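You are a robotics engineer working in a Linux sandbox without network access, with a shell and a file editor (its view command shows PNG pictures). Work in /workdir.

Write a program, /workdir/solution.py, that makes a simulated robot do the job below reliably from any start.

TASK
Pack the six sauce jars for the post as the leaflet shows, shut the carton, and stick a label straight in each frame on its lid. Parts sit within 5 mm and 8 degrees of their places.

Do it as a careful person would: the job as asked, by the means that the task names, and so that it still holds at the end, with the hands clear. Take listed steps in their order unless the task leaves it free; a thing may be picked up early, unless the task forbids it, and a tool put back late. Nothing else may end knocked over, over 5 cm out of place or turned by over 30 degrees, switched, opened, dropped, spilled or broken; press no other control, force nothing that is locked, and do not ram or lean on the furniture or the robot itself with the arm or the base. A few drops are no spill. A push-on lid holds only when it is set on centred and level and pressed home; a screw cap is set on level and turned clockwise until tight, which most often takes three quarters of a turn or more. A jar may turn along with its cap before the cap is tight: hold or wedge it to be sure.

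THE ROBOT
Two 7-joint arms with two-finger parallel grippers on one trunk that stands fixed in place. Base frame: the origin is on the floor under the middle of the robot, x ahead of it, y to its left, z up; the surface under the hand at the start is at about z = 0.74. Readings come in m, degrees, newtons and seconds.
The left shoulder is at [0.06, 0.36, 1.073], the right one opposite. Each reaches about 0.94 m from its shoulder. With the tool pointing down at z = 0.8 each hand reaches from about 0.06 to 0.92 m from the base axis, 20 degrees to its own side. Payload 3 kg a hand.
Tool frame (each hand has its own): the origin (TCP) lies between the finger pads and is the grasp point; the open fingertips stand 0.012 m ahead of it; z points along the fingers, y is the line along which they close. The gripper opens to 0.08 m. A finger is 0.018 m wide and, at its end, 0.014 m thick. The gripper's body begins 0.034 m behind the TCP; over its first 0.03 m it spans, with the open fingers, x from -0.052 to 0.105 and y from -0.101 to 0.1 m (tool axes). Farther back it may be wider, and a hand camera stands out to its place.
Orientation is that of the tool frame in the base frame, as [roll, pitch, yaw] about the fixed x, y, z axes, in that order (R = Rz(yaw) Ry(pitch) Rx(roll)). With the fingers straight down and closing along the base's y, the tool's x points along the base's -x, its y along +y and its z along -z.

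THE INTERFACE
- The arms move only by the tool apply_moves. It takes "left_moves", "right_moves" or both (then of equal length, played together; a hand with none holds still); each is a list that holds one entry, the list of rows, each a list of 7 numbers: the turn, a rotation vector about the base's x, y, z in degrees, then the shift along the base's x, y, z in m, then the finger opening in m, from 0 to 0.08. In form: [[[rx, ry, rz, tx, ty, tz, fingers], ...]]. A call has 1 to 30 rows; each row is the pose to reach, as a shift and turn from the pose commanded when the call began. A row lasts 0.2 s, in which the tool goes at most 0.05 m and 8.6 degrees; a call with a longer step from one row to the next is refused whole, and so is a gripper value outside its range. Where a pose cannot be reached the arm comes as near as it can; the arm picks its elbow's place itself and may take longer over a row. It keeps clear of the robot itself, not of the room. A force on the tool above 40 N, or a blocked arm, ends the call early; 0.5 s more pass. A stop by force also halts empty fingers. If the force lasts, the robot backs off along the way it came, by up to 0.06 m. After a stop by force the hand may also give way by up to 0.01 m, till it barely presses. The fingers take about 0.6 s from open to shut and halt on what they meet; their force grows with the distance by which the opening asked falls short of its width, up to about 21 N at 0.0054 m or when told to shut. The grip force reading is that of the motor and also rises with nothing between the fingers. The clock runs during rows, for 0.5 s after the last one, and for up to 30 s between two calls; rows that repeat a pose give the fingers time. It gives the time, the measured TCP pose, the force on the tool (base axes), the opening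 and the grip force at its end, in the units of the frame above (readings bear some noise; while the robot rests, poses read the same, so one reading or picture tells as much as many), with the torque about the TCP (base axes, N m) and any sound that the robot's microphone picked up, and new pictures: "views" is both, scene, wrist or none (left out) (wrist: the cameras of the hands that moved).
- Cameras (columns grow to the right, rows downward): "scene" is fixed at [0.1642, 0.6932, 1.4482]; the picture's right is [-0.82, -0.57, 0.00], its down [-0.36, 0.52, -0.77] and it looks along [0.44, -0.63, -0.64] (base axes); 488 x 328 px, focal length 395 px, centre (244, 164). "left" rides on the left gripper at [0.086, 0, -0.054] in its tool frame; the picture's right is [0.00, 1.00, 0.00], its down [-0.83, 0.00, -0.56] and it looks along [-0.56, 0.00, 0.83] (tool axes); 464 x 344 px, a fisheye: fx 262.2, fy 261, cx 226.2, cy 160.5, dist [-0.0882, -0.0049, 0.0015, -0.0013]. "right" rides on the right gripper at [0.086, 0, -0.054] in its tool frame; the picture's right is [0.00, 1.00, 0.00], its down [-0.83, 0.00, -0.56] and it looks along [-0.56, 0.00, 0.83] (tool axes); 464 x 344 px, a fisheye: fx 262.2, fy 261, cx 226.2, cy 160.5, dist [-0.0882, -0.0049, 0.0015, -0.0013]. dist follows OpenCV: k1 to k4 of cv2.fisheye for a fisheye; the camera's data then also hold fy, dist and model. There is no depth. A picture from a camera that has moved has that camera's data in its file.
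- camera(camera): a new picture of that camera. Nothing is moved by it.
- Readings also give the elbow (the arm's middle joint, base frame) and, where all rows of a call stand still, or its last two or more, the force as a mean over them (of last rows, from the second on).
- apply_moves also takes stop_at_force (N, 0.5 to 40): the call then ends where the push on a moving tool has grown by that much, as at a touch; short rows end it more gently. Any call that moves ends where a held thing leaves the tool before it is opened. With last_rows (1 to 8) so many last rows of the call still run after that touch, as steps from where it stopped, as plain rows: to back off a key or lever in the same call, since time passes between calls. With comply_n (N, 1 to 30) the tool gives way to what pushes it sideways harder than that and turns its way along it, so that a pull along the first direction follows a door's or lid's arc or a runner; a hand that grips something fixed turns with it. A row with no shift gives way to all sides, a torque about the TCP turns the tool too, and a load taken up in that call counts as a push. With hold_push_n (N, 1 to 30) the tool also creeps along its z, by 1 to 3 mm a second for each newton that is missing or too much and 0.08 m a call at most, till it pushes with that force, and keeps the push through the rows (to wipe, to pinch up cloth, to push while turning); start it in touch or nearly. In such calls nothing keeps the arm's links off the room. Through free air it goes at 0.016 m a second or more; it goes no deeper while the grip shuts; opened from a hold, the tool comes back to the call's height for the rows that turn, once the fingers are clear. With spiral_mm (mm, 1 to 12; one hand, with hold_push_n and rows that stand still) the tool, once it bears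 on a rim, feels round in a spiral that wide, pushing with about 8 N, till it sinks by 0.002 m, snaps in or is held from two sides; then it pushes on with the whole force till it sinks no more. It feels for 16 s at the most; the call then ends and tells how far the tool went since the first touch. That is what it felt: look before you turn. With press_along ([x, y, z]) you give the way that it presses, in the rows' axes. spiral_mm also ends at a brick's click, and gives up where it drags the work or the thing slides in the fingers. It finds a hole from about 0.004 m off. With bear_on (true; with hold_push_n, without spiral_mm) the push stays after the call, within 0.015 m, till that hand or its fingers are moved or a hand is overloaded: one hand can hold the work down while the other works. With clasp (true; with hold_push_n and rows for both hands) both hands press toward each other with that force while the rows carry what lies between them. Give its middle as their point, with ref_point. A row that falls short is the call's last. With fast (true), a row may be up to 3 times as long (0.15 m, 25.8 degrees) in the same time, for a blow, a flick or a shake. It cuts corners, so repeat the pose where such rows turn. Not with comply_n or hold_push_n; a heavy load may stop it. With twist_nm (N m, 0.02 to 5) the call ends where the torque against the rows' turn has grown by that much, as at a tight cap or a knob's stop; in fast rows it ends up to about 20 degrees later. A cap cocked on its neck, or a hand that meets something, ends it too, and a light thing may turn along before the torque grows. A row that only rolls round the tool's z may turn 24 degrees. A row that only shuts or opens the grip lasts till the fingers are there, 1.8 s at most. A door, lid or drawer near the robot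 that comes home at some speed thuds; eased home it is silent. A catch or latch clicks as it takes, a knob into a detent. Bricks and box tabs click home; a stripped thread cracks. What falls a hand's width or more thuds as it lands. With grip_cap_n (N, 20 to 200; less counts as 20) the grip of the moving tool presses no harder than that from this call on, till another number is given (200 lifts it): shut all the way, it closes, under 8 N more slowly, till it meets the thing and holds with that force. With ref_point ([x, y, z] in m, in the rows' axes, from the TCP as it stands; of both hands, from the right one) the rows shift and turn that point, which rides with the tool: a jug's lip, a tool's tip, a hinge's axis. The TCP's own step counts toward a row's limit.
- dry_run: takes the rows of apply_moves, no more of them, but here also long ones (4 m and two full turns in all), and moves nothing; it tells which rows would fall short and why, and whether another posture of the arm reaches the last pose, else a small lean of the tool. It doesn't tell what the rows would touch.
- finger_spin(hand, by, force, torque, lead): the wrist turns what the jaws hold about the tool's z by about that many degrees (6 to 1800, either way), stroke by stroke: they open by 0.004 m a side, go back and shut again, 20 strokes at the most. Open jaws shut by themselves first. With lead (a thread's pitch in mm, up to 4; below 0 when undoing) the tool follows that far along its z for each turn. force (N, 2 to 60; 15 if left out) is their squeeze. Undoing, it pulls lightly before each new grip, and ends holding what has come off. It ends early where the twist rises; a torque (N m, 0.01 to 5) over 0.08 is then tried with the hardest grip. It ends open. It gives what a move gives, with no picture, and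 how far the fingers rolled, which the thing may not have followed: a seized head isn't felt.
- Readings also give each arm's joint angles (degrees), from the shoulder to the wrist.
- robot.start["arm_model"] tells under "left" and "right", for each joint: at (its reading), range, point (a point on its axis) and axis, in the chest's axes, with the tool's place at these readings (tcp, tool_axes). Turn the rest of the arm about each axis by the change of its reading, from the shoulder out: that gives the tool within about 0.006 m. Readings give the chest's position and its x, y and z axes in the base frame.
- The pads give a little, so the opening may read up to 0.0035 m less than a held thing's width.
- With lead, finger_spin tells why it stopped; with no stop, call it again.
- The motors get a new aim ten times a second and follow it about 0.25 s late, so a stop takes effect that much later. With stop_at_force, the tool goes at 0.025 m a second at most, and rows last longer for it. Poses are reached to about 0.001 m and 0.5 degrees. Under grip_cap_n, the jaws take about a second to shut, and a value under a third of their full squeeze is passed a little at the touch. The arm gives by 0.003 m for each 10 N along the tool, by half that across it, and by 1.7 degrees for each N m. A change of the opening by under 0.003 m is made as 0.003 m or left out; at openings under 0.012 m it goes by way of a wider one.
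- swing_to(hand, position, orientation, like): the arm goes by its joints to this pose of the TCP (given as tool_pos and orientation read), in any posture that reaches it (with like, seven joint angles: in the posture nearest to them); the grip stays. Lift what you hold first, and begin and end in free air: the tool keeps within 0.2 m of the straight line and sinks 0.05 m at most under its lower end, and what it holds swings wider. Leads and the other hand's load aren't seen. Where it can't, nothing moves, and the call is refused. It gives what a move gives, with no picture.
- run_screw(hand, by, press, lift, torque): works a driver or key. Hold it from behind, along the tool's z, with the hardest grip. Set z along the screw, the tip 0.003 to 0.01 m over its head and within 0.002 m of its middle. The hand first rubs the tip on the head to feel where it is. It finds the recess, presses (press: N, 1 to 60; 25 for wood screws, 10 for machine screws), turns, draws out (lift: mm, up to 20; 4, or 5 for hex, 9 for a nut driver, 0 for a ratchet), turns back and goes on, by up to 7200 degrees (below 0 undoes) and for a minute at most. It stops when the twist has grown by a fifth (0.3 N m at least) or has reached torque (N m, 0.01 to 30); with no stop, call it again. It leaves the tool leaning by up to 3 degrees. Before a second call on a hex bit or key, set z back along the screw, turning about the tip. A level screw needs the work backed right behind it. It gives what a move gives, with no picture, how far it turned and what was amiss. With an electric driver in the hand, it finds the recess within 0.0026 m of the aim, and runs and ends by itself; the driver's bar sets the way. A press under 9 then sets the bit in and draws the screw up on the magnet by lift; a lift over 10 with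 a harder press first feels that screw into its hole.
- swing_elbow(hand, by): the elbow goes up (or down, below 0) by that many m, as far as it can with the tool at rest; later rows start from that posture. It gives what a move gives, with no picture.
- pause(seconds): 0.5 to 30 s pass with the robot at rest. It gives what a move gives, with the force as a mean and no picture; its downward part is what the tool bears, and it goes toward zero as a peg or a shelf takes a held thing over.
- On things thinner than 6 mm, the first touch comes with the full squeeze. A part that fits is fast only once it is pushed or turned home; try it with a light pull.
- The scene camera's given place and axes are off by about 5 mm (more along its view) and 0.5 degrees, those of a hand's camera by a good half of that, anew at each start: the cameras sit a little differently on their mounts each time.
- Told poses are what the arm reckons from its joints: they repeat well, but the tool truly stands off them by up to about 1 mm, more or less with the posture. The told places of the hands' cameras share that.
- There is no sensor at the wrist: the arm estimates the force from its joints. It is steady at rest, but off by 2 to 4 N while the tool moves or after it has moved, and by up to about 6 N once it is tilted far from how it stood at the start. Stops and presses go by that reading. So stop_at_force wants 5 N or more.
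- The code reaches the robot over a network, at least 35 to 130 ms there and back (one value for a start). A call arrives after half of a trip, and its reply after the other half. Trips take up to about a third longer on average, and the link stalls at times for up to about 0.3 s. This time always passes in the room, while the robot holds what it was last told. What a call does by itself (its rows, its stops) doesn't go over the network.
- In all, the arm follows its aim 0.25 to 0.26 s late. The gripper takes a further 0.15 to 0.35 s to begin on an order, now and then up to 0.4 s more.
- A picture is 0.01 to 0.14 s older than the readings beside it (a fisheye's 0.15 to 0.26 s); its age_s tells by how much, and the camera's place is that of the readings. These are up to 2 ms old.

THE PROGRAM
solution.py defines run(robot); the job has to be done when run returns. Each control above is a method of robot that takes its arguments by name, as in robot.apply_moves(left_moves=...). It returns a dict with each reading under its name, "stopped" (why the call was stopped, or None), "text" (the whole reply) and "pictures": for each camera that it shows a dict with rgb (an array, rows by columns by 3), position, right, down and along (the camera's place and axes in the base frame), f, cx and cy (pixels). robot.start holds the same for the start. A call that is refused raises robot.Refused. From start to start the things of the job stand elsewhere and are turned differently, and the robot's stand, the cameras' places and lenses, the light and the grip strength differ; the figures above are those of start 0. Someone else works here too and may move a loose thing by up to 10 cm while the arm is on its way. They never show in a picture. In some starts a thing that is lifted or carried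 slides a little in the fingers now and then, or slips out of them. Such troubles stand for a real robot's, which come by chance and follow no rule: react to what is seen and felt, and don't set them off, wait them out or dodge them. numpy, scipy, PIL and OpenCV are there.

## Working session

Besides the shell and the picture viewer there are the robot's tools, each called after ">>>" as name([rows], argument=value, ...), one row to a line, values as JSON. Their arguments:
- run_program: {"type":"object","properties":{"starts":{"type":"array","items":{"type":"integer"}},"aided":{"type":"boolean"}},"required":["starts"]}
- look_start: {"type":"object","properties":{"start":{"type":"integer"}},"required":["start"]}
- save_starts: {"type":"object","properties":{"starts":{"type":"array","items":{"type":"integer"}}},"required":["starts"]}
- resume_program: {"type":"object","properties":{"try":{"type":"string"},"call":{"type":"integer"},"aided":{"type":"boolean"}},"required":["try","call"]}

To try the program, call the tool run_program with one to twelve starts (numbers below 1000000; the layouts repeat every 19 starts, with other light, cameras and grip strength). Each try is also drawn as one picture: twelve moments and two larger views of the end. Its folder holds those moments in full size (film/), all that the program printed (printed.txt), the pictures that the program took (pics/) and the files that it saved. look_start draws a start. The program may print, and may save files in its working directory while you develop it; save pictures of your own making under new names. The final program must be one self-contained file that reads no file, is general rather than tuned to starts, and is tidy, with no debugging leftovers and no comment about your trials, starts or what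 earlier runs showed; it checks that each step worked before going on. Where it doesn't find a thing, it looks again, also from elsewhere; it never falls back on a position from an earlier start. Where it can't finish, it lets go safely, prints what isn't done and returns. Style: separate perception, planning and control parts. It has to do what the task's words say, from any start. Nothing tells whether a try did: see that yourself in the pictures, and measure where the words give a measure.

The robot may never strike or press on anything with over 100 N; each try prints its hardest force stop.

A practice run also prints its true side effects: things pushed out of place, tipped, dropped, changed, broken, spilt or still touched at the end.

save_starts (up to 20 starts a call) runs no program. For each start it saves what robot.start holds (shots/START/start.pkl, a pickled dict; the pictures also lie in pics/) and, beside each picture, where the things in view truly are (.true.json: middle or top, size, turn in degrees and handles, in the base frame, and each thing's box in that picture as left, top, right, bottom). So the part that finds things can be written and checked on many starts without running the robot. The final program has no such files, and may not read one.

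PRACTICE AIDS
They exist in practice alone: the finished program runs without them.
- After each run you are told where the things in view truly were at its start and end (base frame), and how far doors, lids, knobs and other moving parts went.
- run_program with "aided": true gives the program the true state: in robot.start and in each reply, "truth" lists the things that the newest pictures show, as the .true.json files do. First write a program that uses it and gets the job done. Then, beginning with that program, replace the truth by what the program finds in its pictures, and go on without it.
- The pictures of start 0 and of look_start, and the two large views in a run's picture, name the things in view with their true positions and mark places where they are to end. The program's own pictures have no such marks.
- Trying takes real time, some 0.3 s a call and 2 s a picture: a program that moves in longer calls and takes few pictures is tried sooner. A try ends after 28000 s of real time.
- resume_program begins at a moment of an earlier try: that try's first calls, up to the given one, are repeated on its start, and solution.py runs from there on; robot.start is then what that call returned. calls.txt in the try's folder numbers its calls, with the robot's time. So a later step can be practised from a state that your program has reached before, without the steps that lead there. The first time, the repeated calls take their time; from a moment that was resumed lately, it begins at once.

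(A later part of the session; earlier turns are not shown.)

```bash
cd /workdir && cat dev/p2_things.py dev/p2b_bench.py
```

```text
# ---------------------------------------------------------------------------
# Perception 2: the things of this job (x runs along a thing, y away from its front)
# ---------------------------------------------------------------------------

BENCH = 0.74
BENCH_AREA = (0.14, -0.56), (1.06, 0.62)


def carton_shape():
    shape = Shape("carton", 180)
    shape.rectangle(96, 65, 46, "light|brown", (22, 16))
    shape.rectangle(93, 62, 46, "light|brown", (22, 16), sense=-1)
    shape.rectangle(100, 69, 24, "brown", (12, 8))
    shape.rectangle(100, 69, 0, "brown", (12, 8))
    for side in (-1, 1):
        shape.box((-96, 96), (side * 62, side * 65), (0, 46))
        shape.box((side * 93, side * 96), (-65, 65), (0, 46))
        shape.box((-100, 100), (side * 65, side * 69), (0, 24))
        shape.box((side * 96, side * 100), (-69, 69), (0, 24))
    shape.patch("brown", 0.5, 42, border(94, 63))
    shape.patch("brown", 0.5, 12, border(96, 65))
    shape.patch("brown", -0.5, 46, border(107, 76))
    shape.patch("brown", -0.3, 0, border(109, 78))
    return shape


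def pad_shape():
    shape = Shape("foam pad", 180, soft_width=33.3, held_tint="light|dark")
    shape.rectangle(86, 60, 10, "light", (20, 14))
    for y in (-31, 31):
        shape.circle(14, 10, "light", 14, sense=-1, y=y)
    shape.box((-86, 86), (-60, 60), (0, 10))
    shape.patch("white", 0.6, 10, border(79, 53))
    shape.patch("white", -0.6, 10, border(93, 67))
    shape.patch("white", 0.3, 10, round_about(21) + (0, 31), round_about(21) - (0, 31))
    shape.patch("white", -0.3, 8, round_about(6) + (0, 31), round_about(6) - (0, 31))
    return shape


def divider_shape(name, half):
    shape = Shape(name, 180, held_tint="light|dark|brown")
    for side in (-1, 1):
        shape.line((-half, side * 1.5, 34), (half, side * 1.5, 34), -side * Y, "light|brown", int(half / 3.5))
        shape.line((-half, side * 1.5, 0), (half, side * 1.5, 0), Z, "brown", int(half / 7))
        for face in (-1.5, 1.5):
            shape.line((side * half, face, 0), (side * half, face, 34), unit(-side * X - face / 1.5 * Y), "brown", 10)
        for z, inward in ((0, Z), (34, -Z)):
            shape.line((side * half, -1.5, z), (side * half, 1.5, z), unit(inward - side * X), "brown", 3)
    shape.box((-half, half), (-1.5, 1.5), (0, 34))
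    for z in (10, 26):
        shape.patch("brown", 0.5, z, area((4 - half, half - 4), (0, 0)))
    shape.patch("brown", -0.5, 42, area((-half, half), (0, 0)))
    shape.patch("brown", -0.5, 18, *(area((side * (half + 5), side * (half + 11)), (0, 0)) for side in (-1, 1)))
    return shape


def rack_shape():
    """The block in whose slots the dividers stand; it is known by them."""
    shape = Shape("rack", 360)
    for divider, offset in RACK_SLOTS:
        shape.include(divider, offset)
    shape.box((-35, 35), (-60, 60), (0, 17))
    shape.patch("brown", 0.3, 15, area((-28, 28), (-54, 54)))
    shape.patch("brown", 0.4, 26, area((-60, -40), (-42, 0), 42), area((40, 60), (-42, 0), 42))
    shape.patch("brown", 0.4, 26, area((-88, -44), (42, 42)), area((44, 88), (42, 42)))
    shape.patch("brown", -0.6, 26, area((-92, -70), (-42, 0), 21), area((70, 92), (-42, 0), 21),
                area((-104, -100), (36, 48)), area((100, 104), (36, 48)))
    shape.patch("brown", -0.5, 15, area((-80, 80), (72, 72)), area((-60, 60), (-72, -72)))
    shape.guesses = [turn(Z, half) @ shift(x * MM) for half in (0, 180) for x in (-18, 0, 18)]
    return shape


def on_its_side(radius, height):
    """A shape for the patches of a round thing that lies with its top towards x."""
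    shape = Shape("fallen", 360)
    shape.guesses = [shift((x - height / 2) * MM, 0, radius * MM) @ turn(Y, 90) for x in (0, -6, 6)]
    return shape


def sleeve_shape():
    shape = Shape("net sleeve", 0, soft_width=51)
    shape.circle(25, 46.3, "pink|mauve", 28, rod=1.8)
    shape.circle(25, 46.3, "pink|mauve", 28, rod=-1.8)
    shape.circle(26.8, 1.5, "pink|mauve", 20)
    shape.drum(24.5, 0, 43)
    shape.top(round_about(26.5, 30), 48)
    shape.patch("pink", 1.0, 46, round_about(25, 40))
    shape.patch("pink", -0.5, 46, round_about(34, 40))
    shape.patch("pink", -0.3, 46, round_about(15))
    shape.fallen = on_its_side(26.5, 48)
    for y in (0, 15, 24):
        z = 26.5 + np.sqrt(25 ** 2 - y ** 2)
        shape.fallen.patch("pink", 0.4, z, area((-22, 22), (-y, y), 44))
        shape.fallen.patch("pink", -0.2, z, area((-32, 32), (-y, y), 64))
    return shape


def jar_shape():
    shape = Shape("sauce jar", 0)
    shape.circle(20.9, 69.5, "gold", 32)
    shape.circle(21.2, 58.6, "yellow", 24, inward=Z)
    shape.circle(22.3, 40.6, "red", 24, inward=Z)
    shape.circle(21.9, 1.5, "red", 24, inward=Z)
    bands = ((58, 70, 21.0, "gold", 2), (40, 58, 22.0, "red", 4),
             (16, 40, 22.3, "light|dark", 5), (2, 16, 22.0, "red", 2))
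    for side, (low, high, radius, tint, count) in itertools.product((-1, 1), bands):
        shape.line((0, 0, low), (0, 0, high), X, tint, count, rod=side * radius)
    shape.drum(22.0, 1, 56)
    shape.drum(20.9, 56, 69)
    shape.top(np.vstack([round_about(22), round_about(12, 12)]), 70)
    shape.patch("gold", 1.0, 68, round_about(16), round_about(8, 12))
    shape.patch("gold", -0.7, 70, round_about(31))
    shape.fallen = on_its_side(22, 70)
    shape.fallen.patch("gold", 0.4, 42, area((27, 33), (-9, 9)))
    shape.fallen.patch("red", 0.6, 42, area((9, 20), (-9, 9)), area((-31, -24), (-9, 9)))
    shape.fallen.patch("red", -0.4, 42, area((-15, 0), (-9, 9)))
    return shape


def lid_shape():
    shape = Shape("lid", 180)
    shape.rectangle(100, 69, 67, "light|brown", (22, 16))
    shape.rectangle(100, 69, 0, "brown", (14, 10))
    for side in (-1, 1):
        shape.rectangle(32, 48.75, 67, "line", (6, 9), x=side * 55)
        shape.line((0, -36, 96.5), (0, 36, 96.5), X, "red", 8, rod=side * 5)
    shape.box((-100, 100), (-69, 69), (0, 67))
    shape.box((-4, 4), (-47, 47), (92.5, 100.5))
    shape.patch("brown", 0.6, 66, border(93, 62))
    shape.patch("brown", -0.6, 67, border(108, 77))
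    shape.patch("red", 0.6, 96, area((0, 0), (-36, 36)))
    return shape


def label_shape(name, hue):
    shape = Shape(name, 180, held_tint="light|dark|red")
    shape.rectangle(25, 40, 0, "light" if hue == "white" else "red", (20, 16))
    shape.box((-25, 25), (-40, 40), (-0.2, 0))
    shape.patch(hue, 1.0, 0, border(20, 35))
    shape.patch(hue, -0.8, 0, border(31, 46))
    return shape


def feeder_shape():
    """The dark block on which the labels wait; the origin is midway between them."""
    shape = Shape("label feeder", 360)
    for label, offset in FEEDER_SPOTS:
        shape.include(label, offset)
    shape.box((-76, 76), (-13, 50), (0, 85))
    shape.patch("red", 0.7, 86, border(20, 35) + (40, 0))
    shape.patch("red", -0.5, 86, border(31, 46) + (40, 0))
    shape.patch("white", 0.4, 86, border(20, 35) - (40, 0))
    shape.patch("white", -0.6, 85, area((-9, 9), (-8, 40)), area((-66, 66), (45, 45)))
    return shape


def leaflet_shape():
    """A sheet leaning back from its lower edge, known by the two lowest drawings."""
    shape = Shape("leaflet", 360)
    back, rise = np.cos(np.radians(60)), np.sin(np.radians(60))
    for up, left, right in ((38, -140, -70), (60, -140, -125), (22, 56, 144), (78, 56, 144)):
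        shape.patch("brown", 0.25, up * rise, area((left, right), (up * back,) * 2))
    shape.patch("red", 0.25, 50 * rise, area((118, 134), (50 * back,) * 2))
    shape.patch("brown", -0.6, 50 * rise, *(area(xs, (50 * back,) * 2) for xs in ((-195, -160), (-45, 40), (160, 195))))
    sheet = area((-212, 212), (0, 310), 8)
    shape.top(sheet * (1, back), sheet[:, 1] * rise + 4)
    return shape


LONG, SHORT = divider_shape("long divider", 92), divider_shape("short divider", 61)
FRAGILE, ADDRESS = label_shape("fragile label", "red"), label_shape("address label", "white")
RACK_SLOTS = (LONG, (0, 42, 7)), (SHORT, (0, 0, 7)), (SHORT, (0, -42, 7))
FEEDER_SPOTS = (FRAGILE, (40, 0, 86)), (ADDRESS, (-40, 0, 86))
CARTON, PAD, SLEEVE, JAR, LID = carton_shape(), pad_shape(), sleeve_shape(), jar_shape(), lid_shape()
RACK, FEEDER, LEAFLET = rack_shape(), feeder_shape(), leaflet_shape()


# ---------------------------------------------------------------------------
# Perception 3: what stands where
# ---------------------------------------------------------------------------

class Setback(Exception):
    """A step went wrong in a way that another try may mend."""


class Unfinished(Exception):
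    """The job cannot be finished."""


SURE = 0.55             # share of a thing's marks that must lie on edges for it to count as seen
SURE_IN_HAND = 0.4      # less will do for a thing that the fingers feel
FEW_MARKS = 12
WIDE_FIT = (12, 8, 5, 3, 2, 1.5, 1.5)
PINCHED, ASKEW = spread(3, 0.4, 3, 0.3, 3, 0.4), spread(30, 30, 8, 10, 10, 20)
PERCHES = BENCH + np.array([47, 66, 84]) * MM       # heights at which a falling thing may be caught by others
FOOTPRINTS = {LID: (110, 80), CARTON: (110, 80), SLEEVE: (25, 25), JAR: (25, 25), LONG: (92, 12), SHORT: (61, 12)}


def is_seen(thing):
    return thing.support >= (SURE_IN_HAND if thing.held else SURE) and thing.marks_seen >= FEW_MARKS


def facing_away(pose):
    """Of a pose and its half turn, the one whose y axis points away from the robot or to its right."""
    return pose if abs(wrap(yaw_of(pose) + 110)) < 90 else pose @ turn(Z, 180)


def hand_as_thing(tool, opening):
    """A hand that blocks the other camera's sight."""
    shape = Shape("hand", 360)
    shape.boxes = hand_blocks(opening) + [(np.array([80, 0, -70]) * MM, np.array([30, 20, 32]) * MM)]
    return Thing(shape, tool)


class Bench:
    """The things in their last seen poses. A packed thing keeps its pose in the parcel's frame."""

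    CENSUS = (LID, 1), (CARTON, 1), (PAD, 1), (RACK, 1), (FEEDER, 1), (LEAFLET, 1), (SLEEVE, 6), (JAR, 6)

    def __init__(self):
        self.things, self.packed = [], {}
        self.parcel = None      # the carton, and its lid once it is shut
        self.spots = []         # where parts stood, and may stand again

    def one(self, shape):
        return next(thing for thing in self.things if thing.shape is shape)

    def loose(self, shape):
        return [thing for thing in self.things if thing.shape is shape and thing not in self.packed]

    def besides(self, *excluded):
        return [thing for thing in self.things if thing not in excluded]

    def layout(self):
        return np.array([thing.pose for thing in self.things])

    def differs_from(self, layout):
        """Whether any thing has been shifted or turned by more than a fit may err."""
        change = np.abs(self.layout() - layout)
        return change[:, :3, 3].max() > 3 * MM or change[:, :3, :3].max() > 0.04

    def mark_packed(self, thing):
        if thing.shape is LID:
            self.things, self.packed, self.parcel = self.besides(self.parcel, *self.packed), {}, thing
        else:
            self.packed[thing] = inverse(self.parcel.pose) @ thing.pose

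    def _accept(self, thing, before):
        """Keep a newly fitted pose if the pictures bear it out; returns whether they do."""
        if not is_seen(thing):
            thing.pose = before
        elif thing in self.packed:
            self.mark_packed(thing)
        for part, offset in self.packed.items():
            part.pose = self.parcel.pose @ offset
        return is_seen(thing)

    def note_fall(self, thing, source):
        """Guess where a thing that slipped came to rest: back at its source, or on the bench below it."""
        near = flat_distance(thing.pose, source) < 0.03
        thing.pose = source if near else upright(*thing.place[:2], BENCH, yaw_of(thing.pose))

    def taken(self, place, seeker=None):
        """Whether a place lies within a thing that is already known."""
        for thing in self.besides(seeker, *(self.packed if seeker is self.parcel else ())):
            local = apply(inverse(thing.pose), place)
            if (np.abs(local[:2]) < np.array(FOOTPRINTS.get(thing.shape, 0)) * MM).all():
                if local[2] < thing.shape.tops[:, 2].max() - 10 * MM:
                    return True
        return False

    def _best_matches(self, survey, shape, pattern, z, count, seeker=None, freedom=ON_BENCH):
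        """Things of a shape where a pattern of hues fits best, ranked by hues and edges together."""
        found = [(score, pose) for score, pose in survey.candidates(pattern, z, count + 30)
                 if not self.taken(pose[:3, 3], seeker)][:count + 2]
        ranked = []
        for score, pose in found:
            guesses = [Thing(shape, pose @ guess) for guess in pattern.guesses]
            for thing in guesses:
                fit([thing], survey.views, in_own_axes(freedom, thing.pose), self.besides(seeker))
            best = max(guesses, key=lambda thing: thing.support)
            ranked.append((score + 0.5 * best.support, best))
        return [thing for _, thing in sorted(ranked, key=lambda pair: -pair[0])[:count]]

    def take_stock(self, views):
        """Find everything in pictures of the whole bench; returns the things that remain doubtful."""
        self.things = []
        survey = Survey(views, *BENCH_AREA)
        for shape, count in self.CENSUS:
            if shape is LEAFLET:
                self.things.append(Thing(shape, survey.candidates(shape, BENCH, 1, np.arange(-150.0, -29, 3))[0][1]))
            else:
                self.things += self._best_matches(survey, shape, shape, BENCH, count)
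            if shape is PAD:
                fit(self.things, views, mounts=list({view.mount: None for view in views}))
                survey = Survey(views, *BENCH_AREA)
        doubtful = [thing for thing in self.things if thing.shape is not LEAFLET and not is_seen(thing)]
        self.parcel = self.one(CARTON)
        for thing in self.parcel, self.one(LID):
            thing.pose = facing_away(thing.pose)
        self.spots = [thing.pose for thing in self.things if thing.shape in (PAD, SLEEVE, JAR)]
        for holder, slots in (RACK, RACK_SLOTS), (FEEDER, FEEDER_SPOTS):
            self.things += [Thing(shape, self.one(holder).pose @ shift(*np.array(offset) * MM))
                            for shape, offset in slots]
        return doubtful

    def confirm(self, thing, views):
        """Refine a thing's pose; if the pictures do not bear it out, leave it as it was."""
        before = thing.pose
        guesses = [shift(x * MM, y * MM) @ before for x, y in itertools.product((0, -4, 4, -8, 8), repeat=2)]
        fit_from(guesses, [thing], views, in_own_axes(ON_BENCH, before), self.things)
        return self._accept(thing, before)

    def search(self, thing, views, radius, perched=False):
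        """Look for a thing, upright or fallen, within a radius of its last place; its front stays on the same side."""
        shape, before, middle = thing.shape, thing.pose, thing.place[:2]
        survey = Survey(views, np.maximum(middle - radius, BENCH_AREA[0]), np.minimum(middle + radius, BENCH_AREA[1]))
        levels, freedom = (PERCHES, ASKEW) if perched else ([thing.level], ON_BENCH)
        matches = [match for pattern in (shape, shape.fallen) if pattern for z in levels
                   for match in self._best_matches(survey, shape, pattern, z, 1, thing, freedom)
                   if is_seen(match) and not self.taken(match.place, thing)]
        if not matches:
            return False
        match = max(matches, key=lambda match: match.support)
        flipped = shape.period == 180 and match.pose[:3, 0] @ before[:3, 0] < 0
        thing.pose = match.pose @ turn(Z, 180 * flipped)
        thing.support, thing.marks_seen = match.support, match.marks_seen
        return self._accept(thing, before)

    def fit_pair(self, thing, base, views, guesses, freedom):
        """Fit a thing together with what it goes into; returns whether the thing is seen."""
        before = thing.pose, base.pose
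        fit_from(guesses, [thing, base], views, [freedom, spread(3, 3, 0, 0, 0, 2)], self.things)
        self._accept(base, before[1])
        return self._accept(thing, before[0])

    def fit_held(self, thing, base, views, tool, pinch, slides=(0, 3, 6, 9)):
        """A held thing can only slide and swing between the finger pads, from the pose in which it was pinched."""
        x, _, z, _, swing, _ = twist_of(inverse(tool) @ thing.pose @ inverse(pinch))
        guesses = [tool @ shift(x + along * MM, 0, z + out * MM) @ turn(Y, np.degrees(swing) + more) @ pinch
                   for out, along, more in itertools.product(slides, (0, -4, 4), (0, -3, 3, -7, 7, -12, 12))]
        return self.fit_pair(thing, base, views, guesses, in_own_axes(PINCHED, pinch))

    def fit_seated(self, thing, base, views):
        """A thing that was let go at its seat may stand higher there, or be caught by one end."""
        half, heights = thing.shape.tops[:, 0].max(), (0, 4, 9, 15, 22, 32)
        guesses = [thing.pose @ shift(z=(left + right) / 2 * MM) @ turn(Y, np.degrees((left - right) * MM / 2 / half))
                   for left, right in itertools.product(heights, heights)]
        return self.fit_pair(thing, base, views, guesses, spread(2, 2, 1.5, 1.5, 1.5, 1.5))

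    def review(self, views, place):
        """Refine the loose things round a place; returns those that are gone from the pictures."""
        missing = []
        for thing in self.besides(*self.packed):
            if thing.shape in (CARTON, LID, PAD, SLEEVE, JAR) and 0 < np.linalg.norm(thing.place - place) < 0.2:
                if not self.confirm(thing, views) and thing.marks_seen > 40 and thing.support < 0.3:
                    missing.append(thing)
        return missing
```

```bash
cd /workdir && cat dev/p3_plan.py
```

```text
# ---------------------------------------------------------------------------
# Planning 1: reach, clearance and routes
# ---------------------------------------------------------------------------

SIDES = "left", "right"
OTHER_SIDE = dict(zip(SIDES, reversed(SIDES)))
SHOULDERS = {"left": np.array([0.06, 0.36, 1.073]), "right": np.array([0.06, -0.36, 1.073])}
REST_PLACES = {"left": np.array([0.42, 0.50, 1.04]), "right": np.array([0.42, -0.46, 1.04])}
ROLL_MIDDLE = {"left": -45.0, "right": 45.0}        # of the last joint, from the arm's bearing
CAMERA_PLACE, CAMERA_AXIS = np.array([0.086, 0, -0.054]), np.array([-0.563, 0, 0.826])
WIDE_OPEN, HANDS_APART = 0.08, 0.225
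HAND_EXTRAS = np.array([(87, 0, 20, 20, -38), (50, 0, 20, 12, -55),         # camera and its stalk
                        (-41, 0, 11, 22, -38), (-13, 0, 65, 78, -108)]) * MM    # plug and wrist


def tool_pose(place, yaw=0.0, lean=(0, 0, 0)):
    """Fingers down and turned by yaw, then leant by a rotation vector."""
    return shift(*place) @ turn(lean, 1.0) @ turn(Z, yaw) @ DOWN


def flange_of(pose):
    return pose[:3, 3] - 0.207 * pose[:3, 2]


def bearing(side, place):
    way = place - SHOULDERS[side]
    return np.degrees(np.arctan2(way[1], way[0]))


def split_pose(side, pose):
    """Place, yaw and lean of a tool pose; the yaw lies within the range of the last joint."""
    axis = np.cross(-Z, pose[:3, 2])
    lean = unit(axis) * np.degrees(np.arctan2(np.linalg.norm(axis), -pose[2, 2]))
    middle = bearing(side, flange_of(pose)) + ROLL_MIDDLE[side]
    return np.r_[pose[:3, 3], middle + wrap(yaw_of(turn(lean, -1.0) @ pose @ DOWN) - middle), lean]


def steps_between(side, start, goal, stride, spin):
    """Even steps to the goal, none longer than stride (m) and spin (degrees)."""
    first = split_pose(side, start)
    change = split_pose(side, goal) - first
    count = max(np.linalg.norm(change[:3]) / stride, (abs(change[3]) + np.linalg.norm(change[4:])) / spin, 1)
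    shares = np.linspace(0, 1, 1 + int(np.ceil(count)))[1:]
    return [tool_pose(part[:3], part[3], part[4:]) for part in first + shares[:, None] * change]


def roll_of(side, pose):
    """How far the last joint is turned from the middle of its range."""
    return split_pose(side, pose)[3] - bearing(side, flange_of(pose)) - ROLL_MIDDLE[side]


def reach_margin(side, pose):
    """How far a pose lies within the arm's reach, in m; a degree of roll counts as 2 mm."""
    axis, outward = pose[:3, 2], flange_of(pose) - SHOULDERS[side]
    wrist = outward - 0.088 * unit(outward - (outward @ axis) * axis)
    across = np.linalg.norm((flange_of(pose) - SHOULDERS[OTHER_SIDE[side]])[:2])
    return min(0.712 - np.linalg.norm(wrist), np.linalg.norm(wrist[:2]) - 0.207, across - 0.22,
               (148 - abs(roll_of(side, pose))) * 2 * MM)


def crowds_other_arm(side, pose):
    """Whether a pose lies so near the other arm's place of rest that this arm has to be lifted."""
    shoulder, hand = SHOULDERS[OTHER_SIDE[side]][:2], REST_PLACES[OTHER_SIDE[side]][:2]
    arm, way = hand - shoulder, flange_of(pose)[:2] - shoulder
    return np.linalg.norm(way - np.clip(way @ arm / (arm @ arm), 0, 1) * arm) < HANDS_APART


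def hand_columns(opening, load=None):
    """The hand and its load as columns that reach back along the tool: middle x y, half x y, front z."""
    columns = [(*middle[:2], *half[:2], middle[2] + half[2]) for middle, half in hand_blocks(opening)]
    columns += list(HAND_EXTRAS)
    if load is not None:
        shape, grip = load
        points = apply(grip, np.vstack([shape.tops, shape.tops * (1, 1, 0)]))
        low, high = points.min(axis=0), points.max(axis=0)
        columns.append((*(low + high)[:2] / 2, *(high - low)[:2] / 2, high[2]))
    return np.array(columns)


class Obstacles:
    """Points on the tops of things."""

    def __init__(self, things):
        clouds = [apply(thing.pose, thing.shape.tops) for thing in things]
        self.count, self.points = len(clouds), np.vstack([np.zeros((0, 3)), *clouds])
        self.owners = np.repeat(np.arange(self.count), [len(cloud) for cloud in clouds]).astype(int)

    def gaps(self, pose, columns):
        """The gap between the hand and each thing, 0.1 m at most."""
        near = (np.abs(self.points[:, :2] - pose[:2, 3]) < 0.22).all(axis=1)
        local = apply(inverse(pose), self.points[near])[:, None]
        sideways = (np.abs(local[..., :2] - columns[:, :2]) - columns[:, 2:4]).max(axis=-1)
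        gaps = np.full(self.count + 1, 0.1)
        np.minimum.at(gaps, self.owners[near], np.maximum(sideways, local[..., 2] - columns[:, 4]).min(axis=1))
        return gaps


def height_over_bench(pose, columns):
    lowest = columns[:, [0, 1, 4]] @ pose[2, :3] - columns[:, 2:4] @ np.abs(pose[2, :2])
    return pose[2, 3] + lowest.min() - BENCH


def strain(side, poses, columns, obstacles):
    """How awkward it is to hold the hand in these poses; endless if it cannot be done."""
    margin = min(reach_margin(side, pose) for pose in poses)
    if margin < 0 or min(height_over_bench(pose, columns) for pose in poses) < 1.5 * MM:
        return np.inf
    gaps = np.min([obstacles.gaps(pose, columns) for pose in poses], axis=0)
    if gaps.min() < 1.5 * MM:
        return np.inf
    roll = roll_of(side, poses[0]) + ROLL_MIDDLE[side]
    pointing, outward = poses[0][:2, 2], unit(poses[0][:2, 3] - SHOULDERS[side][:2])
    leaning = (pointing @ pointing) ** 2 * (2.5 - 2 * unit(pointing) @ outward)
    tight = 2 * np.exp(-gaps / (4 * MM)).sum() + np.exp(-margin / (15 * MM)) + crowds_other_arm(side, poses[0])
    return tight + 0.08 * (roll / 90) ** 2 + leaning


def plan_route(side, start, goal, columns, obstacles):
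    """Waypoints that rise, cross and sink, as low and direct as clearance and reach allow."""
    best, best_cost, best_gap = None, np.inf, 0.0
    detours = itertools.product(np.arange(0, 0.2, 0.015), (0, 0.06, 0.12, 0.18, -0.08))
    for rise, pull in sorted(detours, key=lambda detour: 2 * detour[0] + abs(detour[1])):
        if 2 * rise + abs(pull) >= best_cost:
            break
        height = max(start[2, 3], goal[2, 3]) + rise
        first, last = (raised(pose, height - pose[2, 3]) for pose in (start, goal))
        corners = [first, last]
        if pull:
            far = max(first[0, 3], last[0, 3]) - pull
            corners[1:1] = [shift(x=-pull if pull < 0 else min(far - pose[0, 3], 0)) @ pose for pose in corners]
        path = [first] + [pose for a, b in zip(corners, corners[1:]) for pose in steps_between(side, a, b, 0.02, 10)]
        gap = min(obstacles.gaps(pose, columns).min() for pose in path)
        margin = min(reach_margin(side, pose) for pose in path)
        cost = 2 * rise + abs(pull) + 40 * max(14 * MM - gap, 0) + 20 * max(-margin, 0)
        if cost < best_cost:
            best, best_cost, best_gap = corners + [goal], cost, gap
    if best_gap < 1 * MM:
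        raise Setback("there is no clear way for the hand")
    return best


def camera_aimed(target, distance, heading, lean):
    """The tool pose whose camera faces the heading and looks straight at the target."""
    pose = turn(Z, heading) @ turn(Y, -lean) @ DOWN
    return shift(*(target - apply(pose, CAMERA_PLACE + distance * CAMERA_AXIS))) @ pose


def plan_viewpoint(side, target, distance, swing, obstacles):
    """A pose from which to look at a place, swung round it from the arm's own side; or None."""
    options = []
    for lean, more in itertools.product((0, -12, 12, -24, 24), (1.0, 1.25, 1.5)):
        pose = camera_aimed(target, distance * more, bearing(side, target) + swing, lean)
        if pose[2, 3] > BENCH + 0.12:
            cost = strain(side, [pose], hand_columns(WIDE_OPEN), obstacles)
            options.append((cost + 0.1 * (lean / 12) ** 2 + more, pose))
    cost, pose = min(options, key=lambda option: option[0])
    return pose if np.isfinite(cost) else None


def plan_watch(side, hand, load, base, things):
    """Where the idle hand's camera sees most of a held thing and of a corner of its base; or None."""
    obstacles, options = Obstacles(things), []
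    marks = [apply(thing.pose, thing.shape.points) for thing in (load, base)]
    target = (marks[0].mean(axis=0) + marks[1].mean(axis=0)) / 2
    for heading, lean, distance in itertools.product((30, 40, 50, 60, 70), (21, 29, 37), (0.33, 0.38, 0.43)):
        heading *= 1 if side == "right" else -1
        pose = camera_aimed(target, distance, heading, lean)
        if flat_distance(pose, hand.pose) < HANDS_APART:
            continue
        eye, cost = apply(pose, CAMERA_PLACE), strain(side, [pose], hand_columns(WIDE_OPEN), obstacles)
        blockers = [hand] + [thing for thing in things if thing not in (load, base) and thing.place[2] < BENCH + MM]
        for points, weight in zip(marks, (2, 1)):
            cost += weight * np.any([thing.hides(eye, points, 0) for thing in blockers], axis=0).mean()
        options.append((cost + 2 * distance + 0.4 * np.cos(np.radians(2 * (heading - yaw_of(base.pose)))) ** 2, pose))
    cost, pose = min(options, key=lambda option: option[0], default=(np.inf, None))
    return pose if np.isfinite(cost) else None


def rest_pose(side):
    return tool_pose(REST_PLACES[side])


def sweep_poses(side):
    """Poses from which the two hand cameras together see the whole bench."""
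    stops = {"left": ((0.43, 0.25, 10), (0.58, 0.10, 5), (0.72, 0.34, 0)),
             "right": ((0.41, -0.18, 10), (0.72, -0.20, 0), (0.56, -0.30, 5))}
    return [tool_pose((x, y, 1.045), 0, lean * Y) for x, y, lean in stops[side]]


# ---------------------------------------------------------------------------
# Planning 2: how each part is taken, and where it goes
# ---------------------------------------------------------------------------

@dataclass
class Handling:
    """How a kind of part is handled; lengths are in m."""

    grasps: list            # tool poses in the part's frame, each with a price
    turns: tuple            # turns about its upright axis that make no difference
    approach: float         # finger openings: coming in, holding, letting go
    squeeze: float
    release: float
    width: tuple            # the range of the opening's reading while it is held
    mouth: float            # height above its seat at which it starts to enter
    push: float             # force (N) that ends the way in
    play: float             # how well it has to be aimed
    watched: bool           # whether the other hand's camera helps to aim it
    drop: float = 0.0       # it is let go so much higher, where the fingers cannot follow
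    snug: float = 0.0       # on this last stretch it may bind, and takes a firmer push


def grasp(height, along=0.0, yaw=0.0, tilt=0.0):
    return shift(along * MM, 0, height * MM) @ turn(Z, yaw) @ turn(Y, tilt) @ DOWN


def round_grasps(height, extra=0.0):
    return [(grasp(height + abs(tilt) / 15, tilt=tilt), extra + abs(tilt) / 40)
            for tilt in (0, -8, 8, -16, 16, -24, 24, -32, 32)]


def righting_grasps(height):
    """From the side, for standing up a round part that has fallen over."""
    return [(grasp(height, tilt=tilt), 6 + abs(tilt - 62) / 20) for tilt in (62, 52, 72)]


def divider_grasps(offsets):
    return [(grasp(height, sense * along), (height - 30) / 8 + along / 150)
            for along in offsets for sense in (-1, 1) for height in (30, 33, 36)]


ANY_TURN, HALF_TURN = tuple(range(0, 360, 15)), (0, 180)
HANDLING = {
    PAD: Handling([(grasp(14), 0), (grasp(15), 0.15), (grasp(16), 0.6)], HALF_TURN, 0.048, 0.024, 0.046,
                  (0.015, 0.040), 0.042, 7, 0.0012, True),
    LONG: Handling(divider_grasps((0, 14, 28, 50, 68)), HALF_TURN, 0.018, 0.0, 0.018,
                   (0.0012, 0.005), 0.032, 8, 0.0015, True, snug=0.020),
    SHORT: Handling(divider_grasps((17, 28, 40)), HALF_TURN, 0.018, 0.0, 0.018,
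                    (0.0012, 0.005), 0.034, 8, 0.0015, True, snug=0.015),
    SLEEVE: Handling(round_grasps(45) + round_grasps(50, 2.5) + righting_grasps(38), ANY_TURN, 0.068, 0.0, 0.060,
                     (0.024, 0.045), 0.034, 7, 0.0025, False, drop=0.009),
    JAR: Handling(round_grasps(63) + righting_grasps(48), ANY_TURN, 0.060, 0.030, 0.054,
                  (0.038, 0.047), 0.048, 7, 0.0015, False),
    LID: Handling([(grasp(94, yaw=yaw), 0) for yaw in (90, -90)], (0,), 0.040, 0.0, 0.040,
                  (0.007, 0.014), 0.022, 15, 0.0010, True),
}
PAD_SEAT, LONG_SEAT, LID_SEAT = shift(z=4 * MM), shift(z=14 * MM), shift(z=24 * MM)
SHORT_SEATS = [upright(side * 31.5 * MM, 0, 14 * MM, side * 90) for side in (-1, 1)]
CELL_SEATS = [shift(x * MM, y * MM, 14 * MM) for x in (-63, 0, 63) for y in (31.5, -31.5)]
LABEL_FRAMES = (ADDRESS, shift(-55 * MM, 0, 67.2 * MM)), (FRAGILE, shift(55 * MM, 0, 67.2 * MM))


@dataclass(eq=False)
class Seat:
    """Where a part belongs, in the frame of the thing that takes it."""

    base: Thing
    offset: np.ndarray

    @property
    def pose(self):
        return self.base.pose @ self.offset


@dataclass
class Transfer:
    """An arm, a grasp, and the part's turn when it is taken."""

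    side: str
    grasp: np.ndarray
    turn: float
    cost: float


def best_turn(side, pose, tool_in_part, turns, opening, obstacles):
    """The least strain of a grasp on a part at a pose, and the part's turn that gives it."""
    columns = hand_columns(opening)
    tools = [pose @ turn(Z, angle) @ tool_in_part for angle in turns]
    return min((strain(side, [tool, raised(tool, 0.03), raised(tool, 0.09)], columns, obstacles), angle)
               for tool, angle in zip(tools, turns))


def plan_transfer(thing, goal, others, busy_side, failed=()):
    """The easiest way for one hand to take a thing and set it at the goal; or None.

    The busy hand is favoured. The arms and grasps of transfers that have failed are shunned.
    """
    way, obstacles, best = HANDLING[thing.shape], Obstacles(others), None
    for (tool_in_part, price), side in itertools.product(way.grasps, SIDES):
        price += 0.2 * (side != busy_side) + 0.4 * ((thing.place[1] > goal[1, 3] - 0.08) != (side == "left"))
        price += sum(0.5 * (old.side == side) + 0.5 * (old.grasp is tool_in_part) for old in failed)
        if best and price >= best.cost:
            continue
        taking, angle = best_turn(side, thing.pose, tool_in_part, way.turns, way.approach, obstacles)
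        if price + taking >= (best.cost if best else np.inf):
            continue
        leaving, _ = best_turn(side, raised(goal, way.drop), tool_in_part, way.turns, way.release, obstacles)
        cost = price + taking + leaving
        if cost < (best.cost if best else np.inf):
            best = Transfer(side, tool_in_part, angle, cost)
    return best


def plan_stopover(thing, goal, others, spots, busy_side):
    """The best free spot at which to stand a thing that no hand can bring to its goal at once; or None."""
    obstacles, options = Obstacles(others), []
    footprint = np.array([[0, 0, *thing.shape.tops[:, :2].max(axis=0), 0.2]])
    for spot in spots:
        if obstacles.gaps(spot, footprint).min() > 8 * MM:
            first = plan_transfer(thing, spot, others, busy_side)
            second = first and plan_transfer(Thing(thing.shape, spot), goal, others, first.side)
            if second:
                options.append((first.cost + second.cost, spot))
    return min(options, key=lambda option: option[0])[1] if options else None


def way_in(shape):
    """A part's poses, from its seat, on the way in.

    A divider has little play between the walls. It dips one end in, brings that against
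    the wall, which nudges the carton into line, and only then lowers the other end.
    """
    if shape not in (LONG, SHORT):
        return [shift(z=HANDLING[shape].drop - 1.5 * MM)]
    dip = np.degrees(4.5 * MM / shape.tops[:, 0].max())
    stages = (-2.5, 39, dip), (-2.5, 31.5, dip), (3, 31.5, dip), (3, 26, 0), (2, 22, 0), (2, -1.5, 0)
    return [shift(x * MM, 0, z * MM) @ turn(Y, slant) for x, z, slant in stages]


def misfit(shape, pose, wanted):
    """The largest sideways and upward miss of a part's underside, and its lean from the wanted pose."""
    offset = inverse(wanted) @ pose
    if shape.period == 0:
        points = np.zeros((1, 3))
    else:
        points = shape.tops * (1, 1, 0)
    miss = apply(offset, points) - points
    return np.linalg.norm(miss[:, :2], axis=1).max(), miss[:, 2].max(), lean_of(offset)


# ---------------------------------------------------------------------------
# Planning 3: peeling a label off by its free end, and laying it down
# ---------------------------------------------------------------------------

class LabelMoves:
    """Tool poses in a label's frame (mm). The fingers slope down towards it and close on its faces.

    The label bends at two creases; its first third, the tab, juts out from the feeder.
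    A skew swings the hand sideways in the label's plane, away from what stands near.
    """

    HALF, THIRD, BITE = 40.0, 26.7, 2.5     # the tab's end lies BITE behind the TCP
    JAW, PARTED, HOVER = 44.0, 26.0, 1.8
    LAYING_SLOPE = 70.0

    def __init__(self, side, slope, skew):
        self.side, self.slope, self.skew = side, slope, skew
        corner = 9 * abs(np.sin(np.radians(skew))) + 12 * (np.cos(np.radians(skew)) - 1)
        self.flip = turn(Z, 0 if side == "left" else 180) @ shift(z=-corner * MM) @ turn(Y, skew)
        self.along = np.array([np.cos(np.radians(slope)), -np.sin(np.radians(slope))])
        self.across = np.array([-self.along[1], self.along[0]])

    def for_laying(self):
        return LabelMoves(self.side, self.LAYING_SLOPE, self.skew)

    def tool(self, point, slope=None):
        slope = self.slope if slope is None else slope
        return shift(0, point[0] * MM, point[1] * MM) @ turn(X, 90 - slope) @ DOWN @ self.flip

    @property
    def grip(self):
        """The pose of a straight, held label in the tool frame."""
        return inverse(self.tool((self.BITE - self.HALF, 0), 0))

    def under_tab(self, bend, jaw, back=0.0, up=0.0):
        """The lower finger under the end of the tab, which is bent up by so many degrees."""
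        end = np.array([-np.cos(np.radians(bend)), np.sin(np.radians(bend))]) * self.THIRD
        end += (self.THIRD - self.HALF - back, up)
        return self.tool(end + self.BITE * self.along + jaw / 2 * self.across)

    def peeled(self, angle, up=0.0):
        """Holding the tab while the middle third rises at an angle; the far crease bends half as much."""
        angles = np.radians([angle, max(angle - (self.slope - angle) / 2, 0)])
        crease = self.THIRD * np.array([-np.cos(angles).sum(), np.sin(angles).sum()]) + (self.HALF, up)
        return self.tool(crease - (self.THIRD - self.BITE) * self.along)

    def hanging(self):
        """The held label hangs straight down over the frame's middle."""
        return self.tool((0, 2 * self.HALF + 12), 90)

    def fingertips(self, pose):
        return apply(pose @ inverse(self.flip), 12 * MM * Z) / MM

    def laid(self, slide):
        """The label is pressed down up to its tab, as far as that leaves the lower finger clear of the lid."""
        clearance = self.fingertips(self.peeled(0) @ slide)[2] - 14 * self.along[0]
        return self.peeled(np.degrees(max(self.HOVER - clearance, -4) / self.THIRD))

    def parted(self, pressed, gap):
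        """The fingers have parted from a pose in which they held the tab; the lower one has stayed at it."""
        return shift(0, *(gap / 2 * self.across + (0, 0.5)) * MM) @ pressed

    def rocked(self, pressed, grip):
        """Just beyond upright: the upper fingertip hovers over the label, and the lower one has bent the tab down."""
        overlap = np.clip(self.fingertips(inverse(grip))[1] + self.HALF, 6, 22)
        behind = np.sqrt((self.THIRD + 1) ** 2 - (overlap + 3) ** 2)
        place = self.THIRD - self.HALF - behind + self.PARTED / 2, 14 + self.HOVER
        return shift(self.fingertips(pressed)[0] * MM) @ self.tool(place, 94)

    def opened_by(self, more):
        """The step, in the tool frame, that keeps the upper finger in place while the fingers open further."""
        return inverse(self.flip) @ shift(y=-more / 2 * MM) @ self.flip

    def dab(self, third, height):
        return LabelMoves(self.side, 90, 0).tool((third * self.THIRD, 12 + height))


def plan_label(label, frame, others):
    """The moves with the least strain that bring a label from the feeder into its frame; or None."""
    obstacles, options = Obstacles(others), []
    for side, slope, skew in itertools.product(SIDES, (60, 55, 65, 50, 45, 40), (0, -8, 8, -16, 16, -24, 24)):
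        taking = LabelMoves(side, slope, skew)
        laying = taking.for_laying()
        cost = strain(side, [label.pose @ taking.under_tab(0, taking.JAW, back) for back in (14, 0)],
                      hand_columns(taking.JAW * MM), obstacles)
        cost += strain(side, [label.pose @ taking.peeled(slope, up) for up in (0, 40)], hand_columns(0), obstacles)
        cost += strain(side, [frame @ laying.peeled(angle) for angle in (15, laying.slope)], hand_columns(0), obstacles)
        rocked = frame @ laying.rocked(laying.peeled(0), laying.grip)
        cost += strain(side, [raised(rocked, 0.008)], hand_columns(0), obstacles)
        options.append((cost + abs(slope - 60) / 15 + abs(skew) / 40, taking))
    cost, taking = min(options, key=lambda option: option[0])
    return taking if np.isfinite(cost) else None
```

```bash
cd /workdir && cat dev/p4_control.py; sed -n 1,250p dev/p5_job.py
```

```text
# ---------------------------------------------------------------------------
# Control 1: one arm with its fingers and its camera
# ---------------------------------------------------------------------------

CRUISE, CARRY = (0.04, 8), (0.025, 6)       # paces, in m and degrees a row
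RISE, SLOW, PEEL, CREEP = (0.008, 2), (0.005, 2), (0.004, 2), (0.002, 1)


class Arm:
    ROWS = 30

    def __init__(self, robot, side):
        self.robot, self.side, self.mount = robot, side, Correction(MOUNT_SPREAD)
        self._read(robot.start)
        self.aim, self.asked = self.pose, self.opening      # what was last commanded
        self.load = self.grip = None                        # the held thing and its pose in the tool frame
        self.width = self.pinch = None                      # how wide it reads; its pose in the tool frame at first
        self.source = self.taken_at = None                  # its pose and the tool's when it was taken

    def _read(self, reply):
        self.pose = shift(*reply[self.side + "_tool_pos"])
        self.pose[:3, :3] = Rotation.from_euler("xyz", reply[self.side + "_orientation"], degrees=True).as_matrix()
        self.opening, self.squeeze = reply[self.side + "_opening"], reply[self.side + "_gripper_force"]
        self.stopped = reply["stopped"] or ""

    @property
    def rests(self):
        """Whether the hand is at its place of rest, or lifted above it."""
        offset = self.aim - rest_pose(self.side)
        return np.abs(offset[:2]).max() < 0.02 and offset[2, 3] > -0.02

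    def _play(self, poses, openings, **options):
        """One call. Rows count from the commanded pose, which is tracked here."""
        rows = [[*Rotation.from_matrix(pose[:3, :3] @ self.aim[:3, :3].T).as_rotvec(degrees=True),
                 *(pose[:3, 3] - self.aim[:3, 3]), opening] for pose, opening in zip(poses, openings)]
        try:
            reply = self.robot.apply_moves(**{self.side + "_moves": [np.array(rows).tolist()]}, **options)
        except self.robot.Refused as refusal:
            raise Setback(f"a move was refused ({refusal})") from refusal
        self._read(reply)
        self.asked = openings[-1]
        fell_short = "out of reach" in reply["text"]
        lag = twist_of(inverse(poses[-1]) @ self.pose)
        self.aim = self.pose if self.stopped or fell_short else nudged(poses[-1], 0.3 * lag)
        if self.load is not None:
            self.load.pose, self.load.look = self.pose @ self.grip, self.load.shape.squeezed(self.opening)
        if fell_short and np.linalg.norm(lag[:3]) > 3 * MM:
            raise Setback("a pose was out of reach")

    def move(self, *goals, pace=CRUISE, opening=None, guard=None):
        """Go through the goals. With a guard (N), stop at a touch and return False."""
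        opening = self.asked if opening is None else opening
        path, last = [], self.aim
        for goal in goals:
            if np.abs(goal - last).max() > 1e-4:
                path += steps_between(self.side, last, goal, *pace) + [goal] * (pace in (CRUISE, CARRY))
            last = goal
        path += [last] * (1 if pace in (CRUISE, CARRY) else 2)
        while path:
            part = path[:self.ROWS]
            self._play(part, [opening] * len(part), **({"stop_at_force": guard} if guard else {}))
            done = len(part)
            if self.load is not None and not self.holds():
                raise Setback(f"the {self.load.shape.name} slipped out of the fingers")
            if "left the tool" in self.stopped:         # also said when a soft thing merely settles
                done = 1 + int(np.argmin([np.abs(pose - self.pose).max() for pose in part]))
                path[done:done + 1] = steps_between(self.side, self.aim, path[min(done, len(path) - 1)], *pace)
            elif self.stopped and guard:
                return False
            elif self.stopped:
                raise Setback("the hand met something on its way")
            path = path[done:]
        return True

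    def set_fingers(self, opening, pose=None):
        """Open or shut, and meanwhile go to a pose that lies close by."""
        goal = self.aim if pose is None else pose
        for _ in range(2):
            poses = [self.aim, goal] + [goal] * (pose is not None)
            self._play(poses, [opening] * len(poses))
            if not self.stopped:
                return

    def shut(self, opening):
        """Close the fingers, and wait till a soft thing has stopped quivering between them."""
        for _ in range(8):
            before = self.opening
            self._play([self.aim] * 2, [opening] * 2)
            if abs(self.opening - before) < 0.5 * MM and not self.stopped:
                return

    def take(self, thing, grip, width):
        """Note what the shut fingers should now hold; returns whether they do."""
        self.width = width
        if self.holds():
            self.load, self.grip, self.pinch = thing, grip, grip
            self.source, self.taken_at = thing.pose, self.aim
        return self.load is not None

    def holds(self):
        return self.width[0] <= self.opening <= self.width[1] and self.squeeze > 0.5

    def unload(self):
        self.load.look, self.load = self.load.shape, None

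    def let_go(self, opening):
        self.unload()
        self.set_fingers(opening)

    def columns(self, opening=None):
        load = None if self.load is None else (self.load.shape, self.grip)
        return hand_columns(max(self.opening, opening or 0.0), load)

    def look(self):
        picture = self.robot.camera(camera=self.side)["pictures"][self.side]
        return View(picture, self.pose, self.opening, self.mount)

    def watch(self, worker):
        """A picture of what the other arm is doing."""
        view = self.look()
        view.stance.freedom, view.in_the_way = OTHER_ARM_SPREAD, [hand_as_thing(worker.pose, worker.opening)]
        return view


# ---------------------------------------------------------------------------
# Control 2: both arms, getting about the bench and looking at it
# ---------------------------------------------------------------------------

TRIES = 6
LOOK_HEIGHT = BENCH + 0.125


class Hands:
    """One arm is busy at a time. The other one rests, or watches it with its camera."""

    def __init__(self, robot, bench):
        self.arms, self.bench = {side: Arm(robot, side) for side in SIDES}, bench
        self.busy, self.idle = self.arms.values()
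        self.watching = False

    @property
    def loaded(self):
        """The arm that holds something, or None."""
        return next((arm for arm in self.arms.values() if arm.load is not None), None)

    def travel(self, arm, goal, opening=WIDE_OPEN):
        """Go by a clear way; empty fingers take the given opening."""
        other = self.arms[OTHER_SIDE[arm.side]]
        if other.rests and crowds_other_arm(arm.side, goal):
            other.move(raised(rest_pose(other.side), 0.36))
        if arm.rests:
            arm.move(rest_pose(arm.side))
        opening = opening if arm.load is None else None
        obstacles = Obstacles(self.bench.besides(arm.load))
        route = plan_route(arm.side, arm.aim, goal, arm.columns(opening), obstacles)
        arm.move(*route, pace=CRUISE if arm.load is None else CARRY, opening=opening)

    def use(self, side):
        """The arm on this side, once the other one is out of its way."""
        if side != self.busy.side:
            self.busy, self.idle = self.idle, self.busy
        self.watching = False
        if not self.idle.rests:
            self.travel(self.idle, rest_pose(self.idle.side))
        return self.busy

    def set_down(self, pose, tool):
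        """Let the held thing go at a pose, which it has with the tool at the given one, and rise."""
        arm = self.use(self.loaded.side)
        thing = arm.load
        self.travel(arm, raised(tool, 0.05))
        arm.move(raised(tool, 0.015), raised(tool, -0.001), pace=SLOW, guard=7)
        arm.let_go(min(arm.opening + 0.018, WIDE_OPEN))
        thing.pose = pose
        arm.move(raised(arm.aim, 0.07), pace=RISE)

    def put_back(self):
        self.set_down(self.loaded.source, self.loaded.taken_at)

    def back_off(self, arm):
        """Rise clear with what is still held, or with open fingers."""
        for _ in range(2):
            with contextlib.suppress(Setback):
                if arm.load is not None and not arm.holds():
                    self.bench.note_fall(arm.load, arm.source)
                    arm.unload()
                if arm.load is None and arm.opening < 0.05:
                    arm.set_fingers(arm.opening + 0.014)
                arm.move(raised(arm.pose, max(LOOK_HEIGHT - arm.pose[2, 3], 0.01)), pace=SLOW)
                return

    @contextlib.contextmanager
    def recovering(self):
        """A setback ends the block, and leaves the hands ready for another try."""
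        try:
            yield
        except Setback as setback:
            print(f"Setback: {setback}.")
            for arm in self.busy, self.idle:
                self.back_off(arm)

    def withdraw(self):
        """Put back whatever is still held, and take both hands clear."""
        for _ in range(TRIES):
            with self.recovering():
                if self.loaded:
                    self.put_back()
                self.use(self.busy.side)
                self.use(self.idle.side)
                return

    def views(self):
        return [self.busy.look()] + ([self.idle.watch(self.busy)] if self.watching else [])

    def view_of(self, place, distance, swing):
        """A list with one picture of a place, or with none if the busy arm cannot get there."""
        arm = self.use(self.busy.side)
        pose = plan_viewpoint(arm.side, place, distance, swing, Obstacles(self.bench.besides(arm.load)))
        if pose is None:
            return []
        self.travel(arm, pose)
        return [arm.look()]

    def sweep(self):
        """Pictures of the whole bench, as far as empty hands can take them."""
        views = []
        for side in (side for side in SIDES if self.arms[side].load is None):
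            arm = self.use(side)
            for pose in sweep_poses(side):
                self.travel(arm, pose)
                views.append(arm.look())
        return views

    def post_watcher(self):
        """Bring the idle hand's camera to where it sees the busy hand's load over the parcel."""
        hand = hand_as_thing(self.busy.pose, self.busy.opening)
        pose = plan_watch(self.idle.side, hand, self.busy.load, self.bench.parcel, self.bench.things)
        if pose is not None:
            self.watching = True
            with contextlib.suppress(Setback):      # a view from short of that pose will do
                self.travel(self.idle, pose)

    def take_stock(self):
        """Find all things of the job, with closer looks at doubtful ones."""
        views = self.sweep()
        for _ in range(3):
            doubtful = self.bench.take_stock(views)
            if not doubtful:
                break
            for thing in doubtful[:3]:
                self.use(min(SIDES, key=lambda side: abs(np.linalg.norm(thing.place - SHOULDERS[side]) - 0.55)))
                views += self.view_of(thing.place, 0.28, 0)

    def calibrate(self, side):
        """Learn how a hand's camera sits, from pictures of the foam pad taken from three sides."""
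        pad, mount = self.bench.one(PAD), self.arms[side].mount
        for _ in range(TRIES):
            with self.recovering():
                self.use(side)
                views = [view for swing in (-70, 0, 70) for view in self.view_of(pad.place, 0.22, swing)]
                before = pad.pose, mount.pose
                fit([pad], views, others=self.bench.things, reaches=WIDE_FIT, mounts=[mount])
                if pad.support > 0.85:
                    return
                pad.pose, mount.pose = before
                self.locate(pad)
        raise Unfinished(f"the {side} camera could not be calibrated")

    def locate(self, thing):
        """Find a thing from where the busy arm is, else from elsewhere. Returns the picture if the first one did."""
        bench, view, views = self.bench, self.busy.look(), []
        if bench.confirm(thing, [view]) or bench.search(thing, [view], 0.15):
            return view
        for swing in (0, -60, 60):
            fresh = self.view_of(thing.place, 0.30, swing)
            if fresh and (bench.confirm(thing, fresh) or bench.search(thing, fresh, 0.22)):
                return None
            views += fresh
        if (views and bench.search(thing, views, 0.15, perched=True)) or bench.search(thing, self.sweep(), 1.0):
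            return None
        raise Unfinished(f"the {thing.shape.name} cannot be found")

    def locate_parcel(self):
        """Find the parcel under the held thing; returns the pictures that show it."""
        parcel, views = self.bench.parcel, self.views()
        if self.bench.confirm(parcel, views) or self.bench.search(parcel, views, 0.15):
            return views
        self.use(self.idle.side)
        self.locate(parcel)
        raise Setback(f"the {parcel.shape.name} was hidden or has been moved")


# ---------------------------------------------------------------------------
# Control 3: bringing parts to their seats
# ---------------------------------------------------------------------------

class Packer:
    def __init__(self, hands):
        self.hands, self.bench = hands, hands.bench
        self.chosen, self.failed = None, []     # the latest transfer, and those that went wrong for this seat

    def plan(self, part, goal):
        return plan_transfer(part, goal, self.bench.besides(part), self.hands.busy.side, self.failed)

    def next_part(self, shape, goal):
        """The loose part that lies in or on the parcel, else the nearest one that a hand can bring to the goal."""
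        def distance(part):
            return flat_distance(part.pose, self.bench.parcel.pose)

        parts = sorted(self.bench.loose(shape), key=distance)
        return next((part for part in parts if distance(part) < 0.11 or self.plan(part, goal)), parts[0])

    def approach(self, part, goal):
        """Bring a hand over a part, for a grasp that also suits its goal; returns the grasp and a picture."""
        view = plan = layout = None
        for attempt in range(TRIES):
            if attempt < 2 or self.bench.differs_from(layout):
                plan, layout = self.plan(part, goal), self.bench.layout()
            if plan is None:
                break
            self.chosen = plan
            arm, tool = self.hands.use(plan.side), part.pose @ turn(Z, plan.turn) @ plan.grasp
            above = raised(tool, max(LOOK_HEIGHT - tool[2, 3], 0.06))
            if view is not None and flat_distance(arm.pose, above) < 0.02 and (arm.pose[:3, 0] @ above[:3, 0]) > 0.8:
                part.pose = part.pose @ turn(Z, plan.turn)
                arm.move(above, raised(tool, 0.032), pace=CARRY)
                return plan.grasp, view
            self.hands.travel(arm, above, HANDLING[part.shape].approach)
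            view = self.hands.locate(part)
            for moved in self.bench.review([view], part.place) if view else []:
                with contextlib.suppress(Unfinished):
                    self.hands.locate(moved)
        raise Setback(f"the {part.shape.name} is not where the hand can take it")

    def pick(self, part, goal):
        """Take a part and lift it a little."""
        tool_in_part, view = self.approach(part, goal)
        arm, way = self.hands.busy, HANDLING[part.shape]
        before, views = part.pose, [arm.look()]
        if not self.bench.confirm(part, views) or flat_distance(before, part.pose) > 4 * MM:
            raise Setback(f"the {part.shape.name} is no longer under the hand")
        self.bench.confirm(part, views + [view])
        tool = part.pose @ tool_in_part
        if not arm.move(raised(tool, 0.030), tool, pace=SLOW, guard=7):
            raise Setback(f"the fingers met something at the {part.shape.name}")
        arm.shut(way.squeeze)
        if not arm.take(part, inverse(tool_in_part), way.width):
            raise Setback(f"the fingers did not get hold of the {part.shape.name}")
        arm.move(raised(arm.aim, 0.02), pace=SLOW)

    def best_turn(self, goal):
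        """The turn that the held part best has at a goal."""
        arm = self.hands.busy
        way = HANDLING[arm.load.shape]
        cost, angle = best_turn(arm.side, raised(goal, way.drop), inverse(arm.grip), way.turns, way.release,
                                Obstacles(self.bench.besides(arm.load)))
        if not np.isfinite(cost):
            raise Setback(f"the hand cannot bring the {arm.load.shape.name} to its place")
        return turn(Z, angle)

    def fetch(self, part, goal):
        """Take a part in a grasp that suits its goal. A fallen or distant one is first stood on a free spot."""
        if self.plan(part, goal) is None:
            spot = plan_stopover(part, goal, self.bench.besides(part), self.bench.spots, self.hands.busy.side)
            if spot is None:
                raise Unfinished(f"no hand can bring the {part.shape.name} to its place")
            self.pick(part, spot)
            spot = spot @ self.best_turn(spot)
            self.hands.set_down(spot, spot @ inverse(self.hands.busy.grip))
        self.pick(part, goal)

    def carry(self, seat, watched):
```

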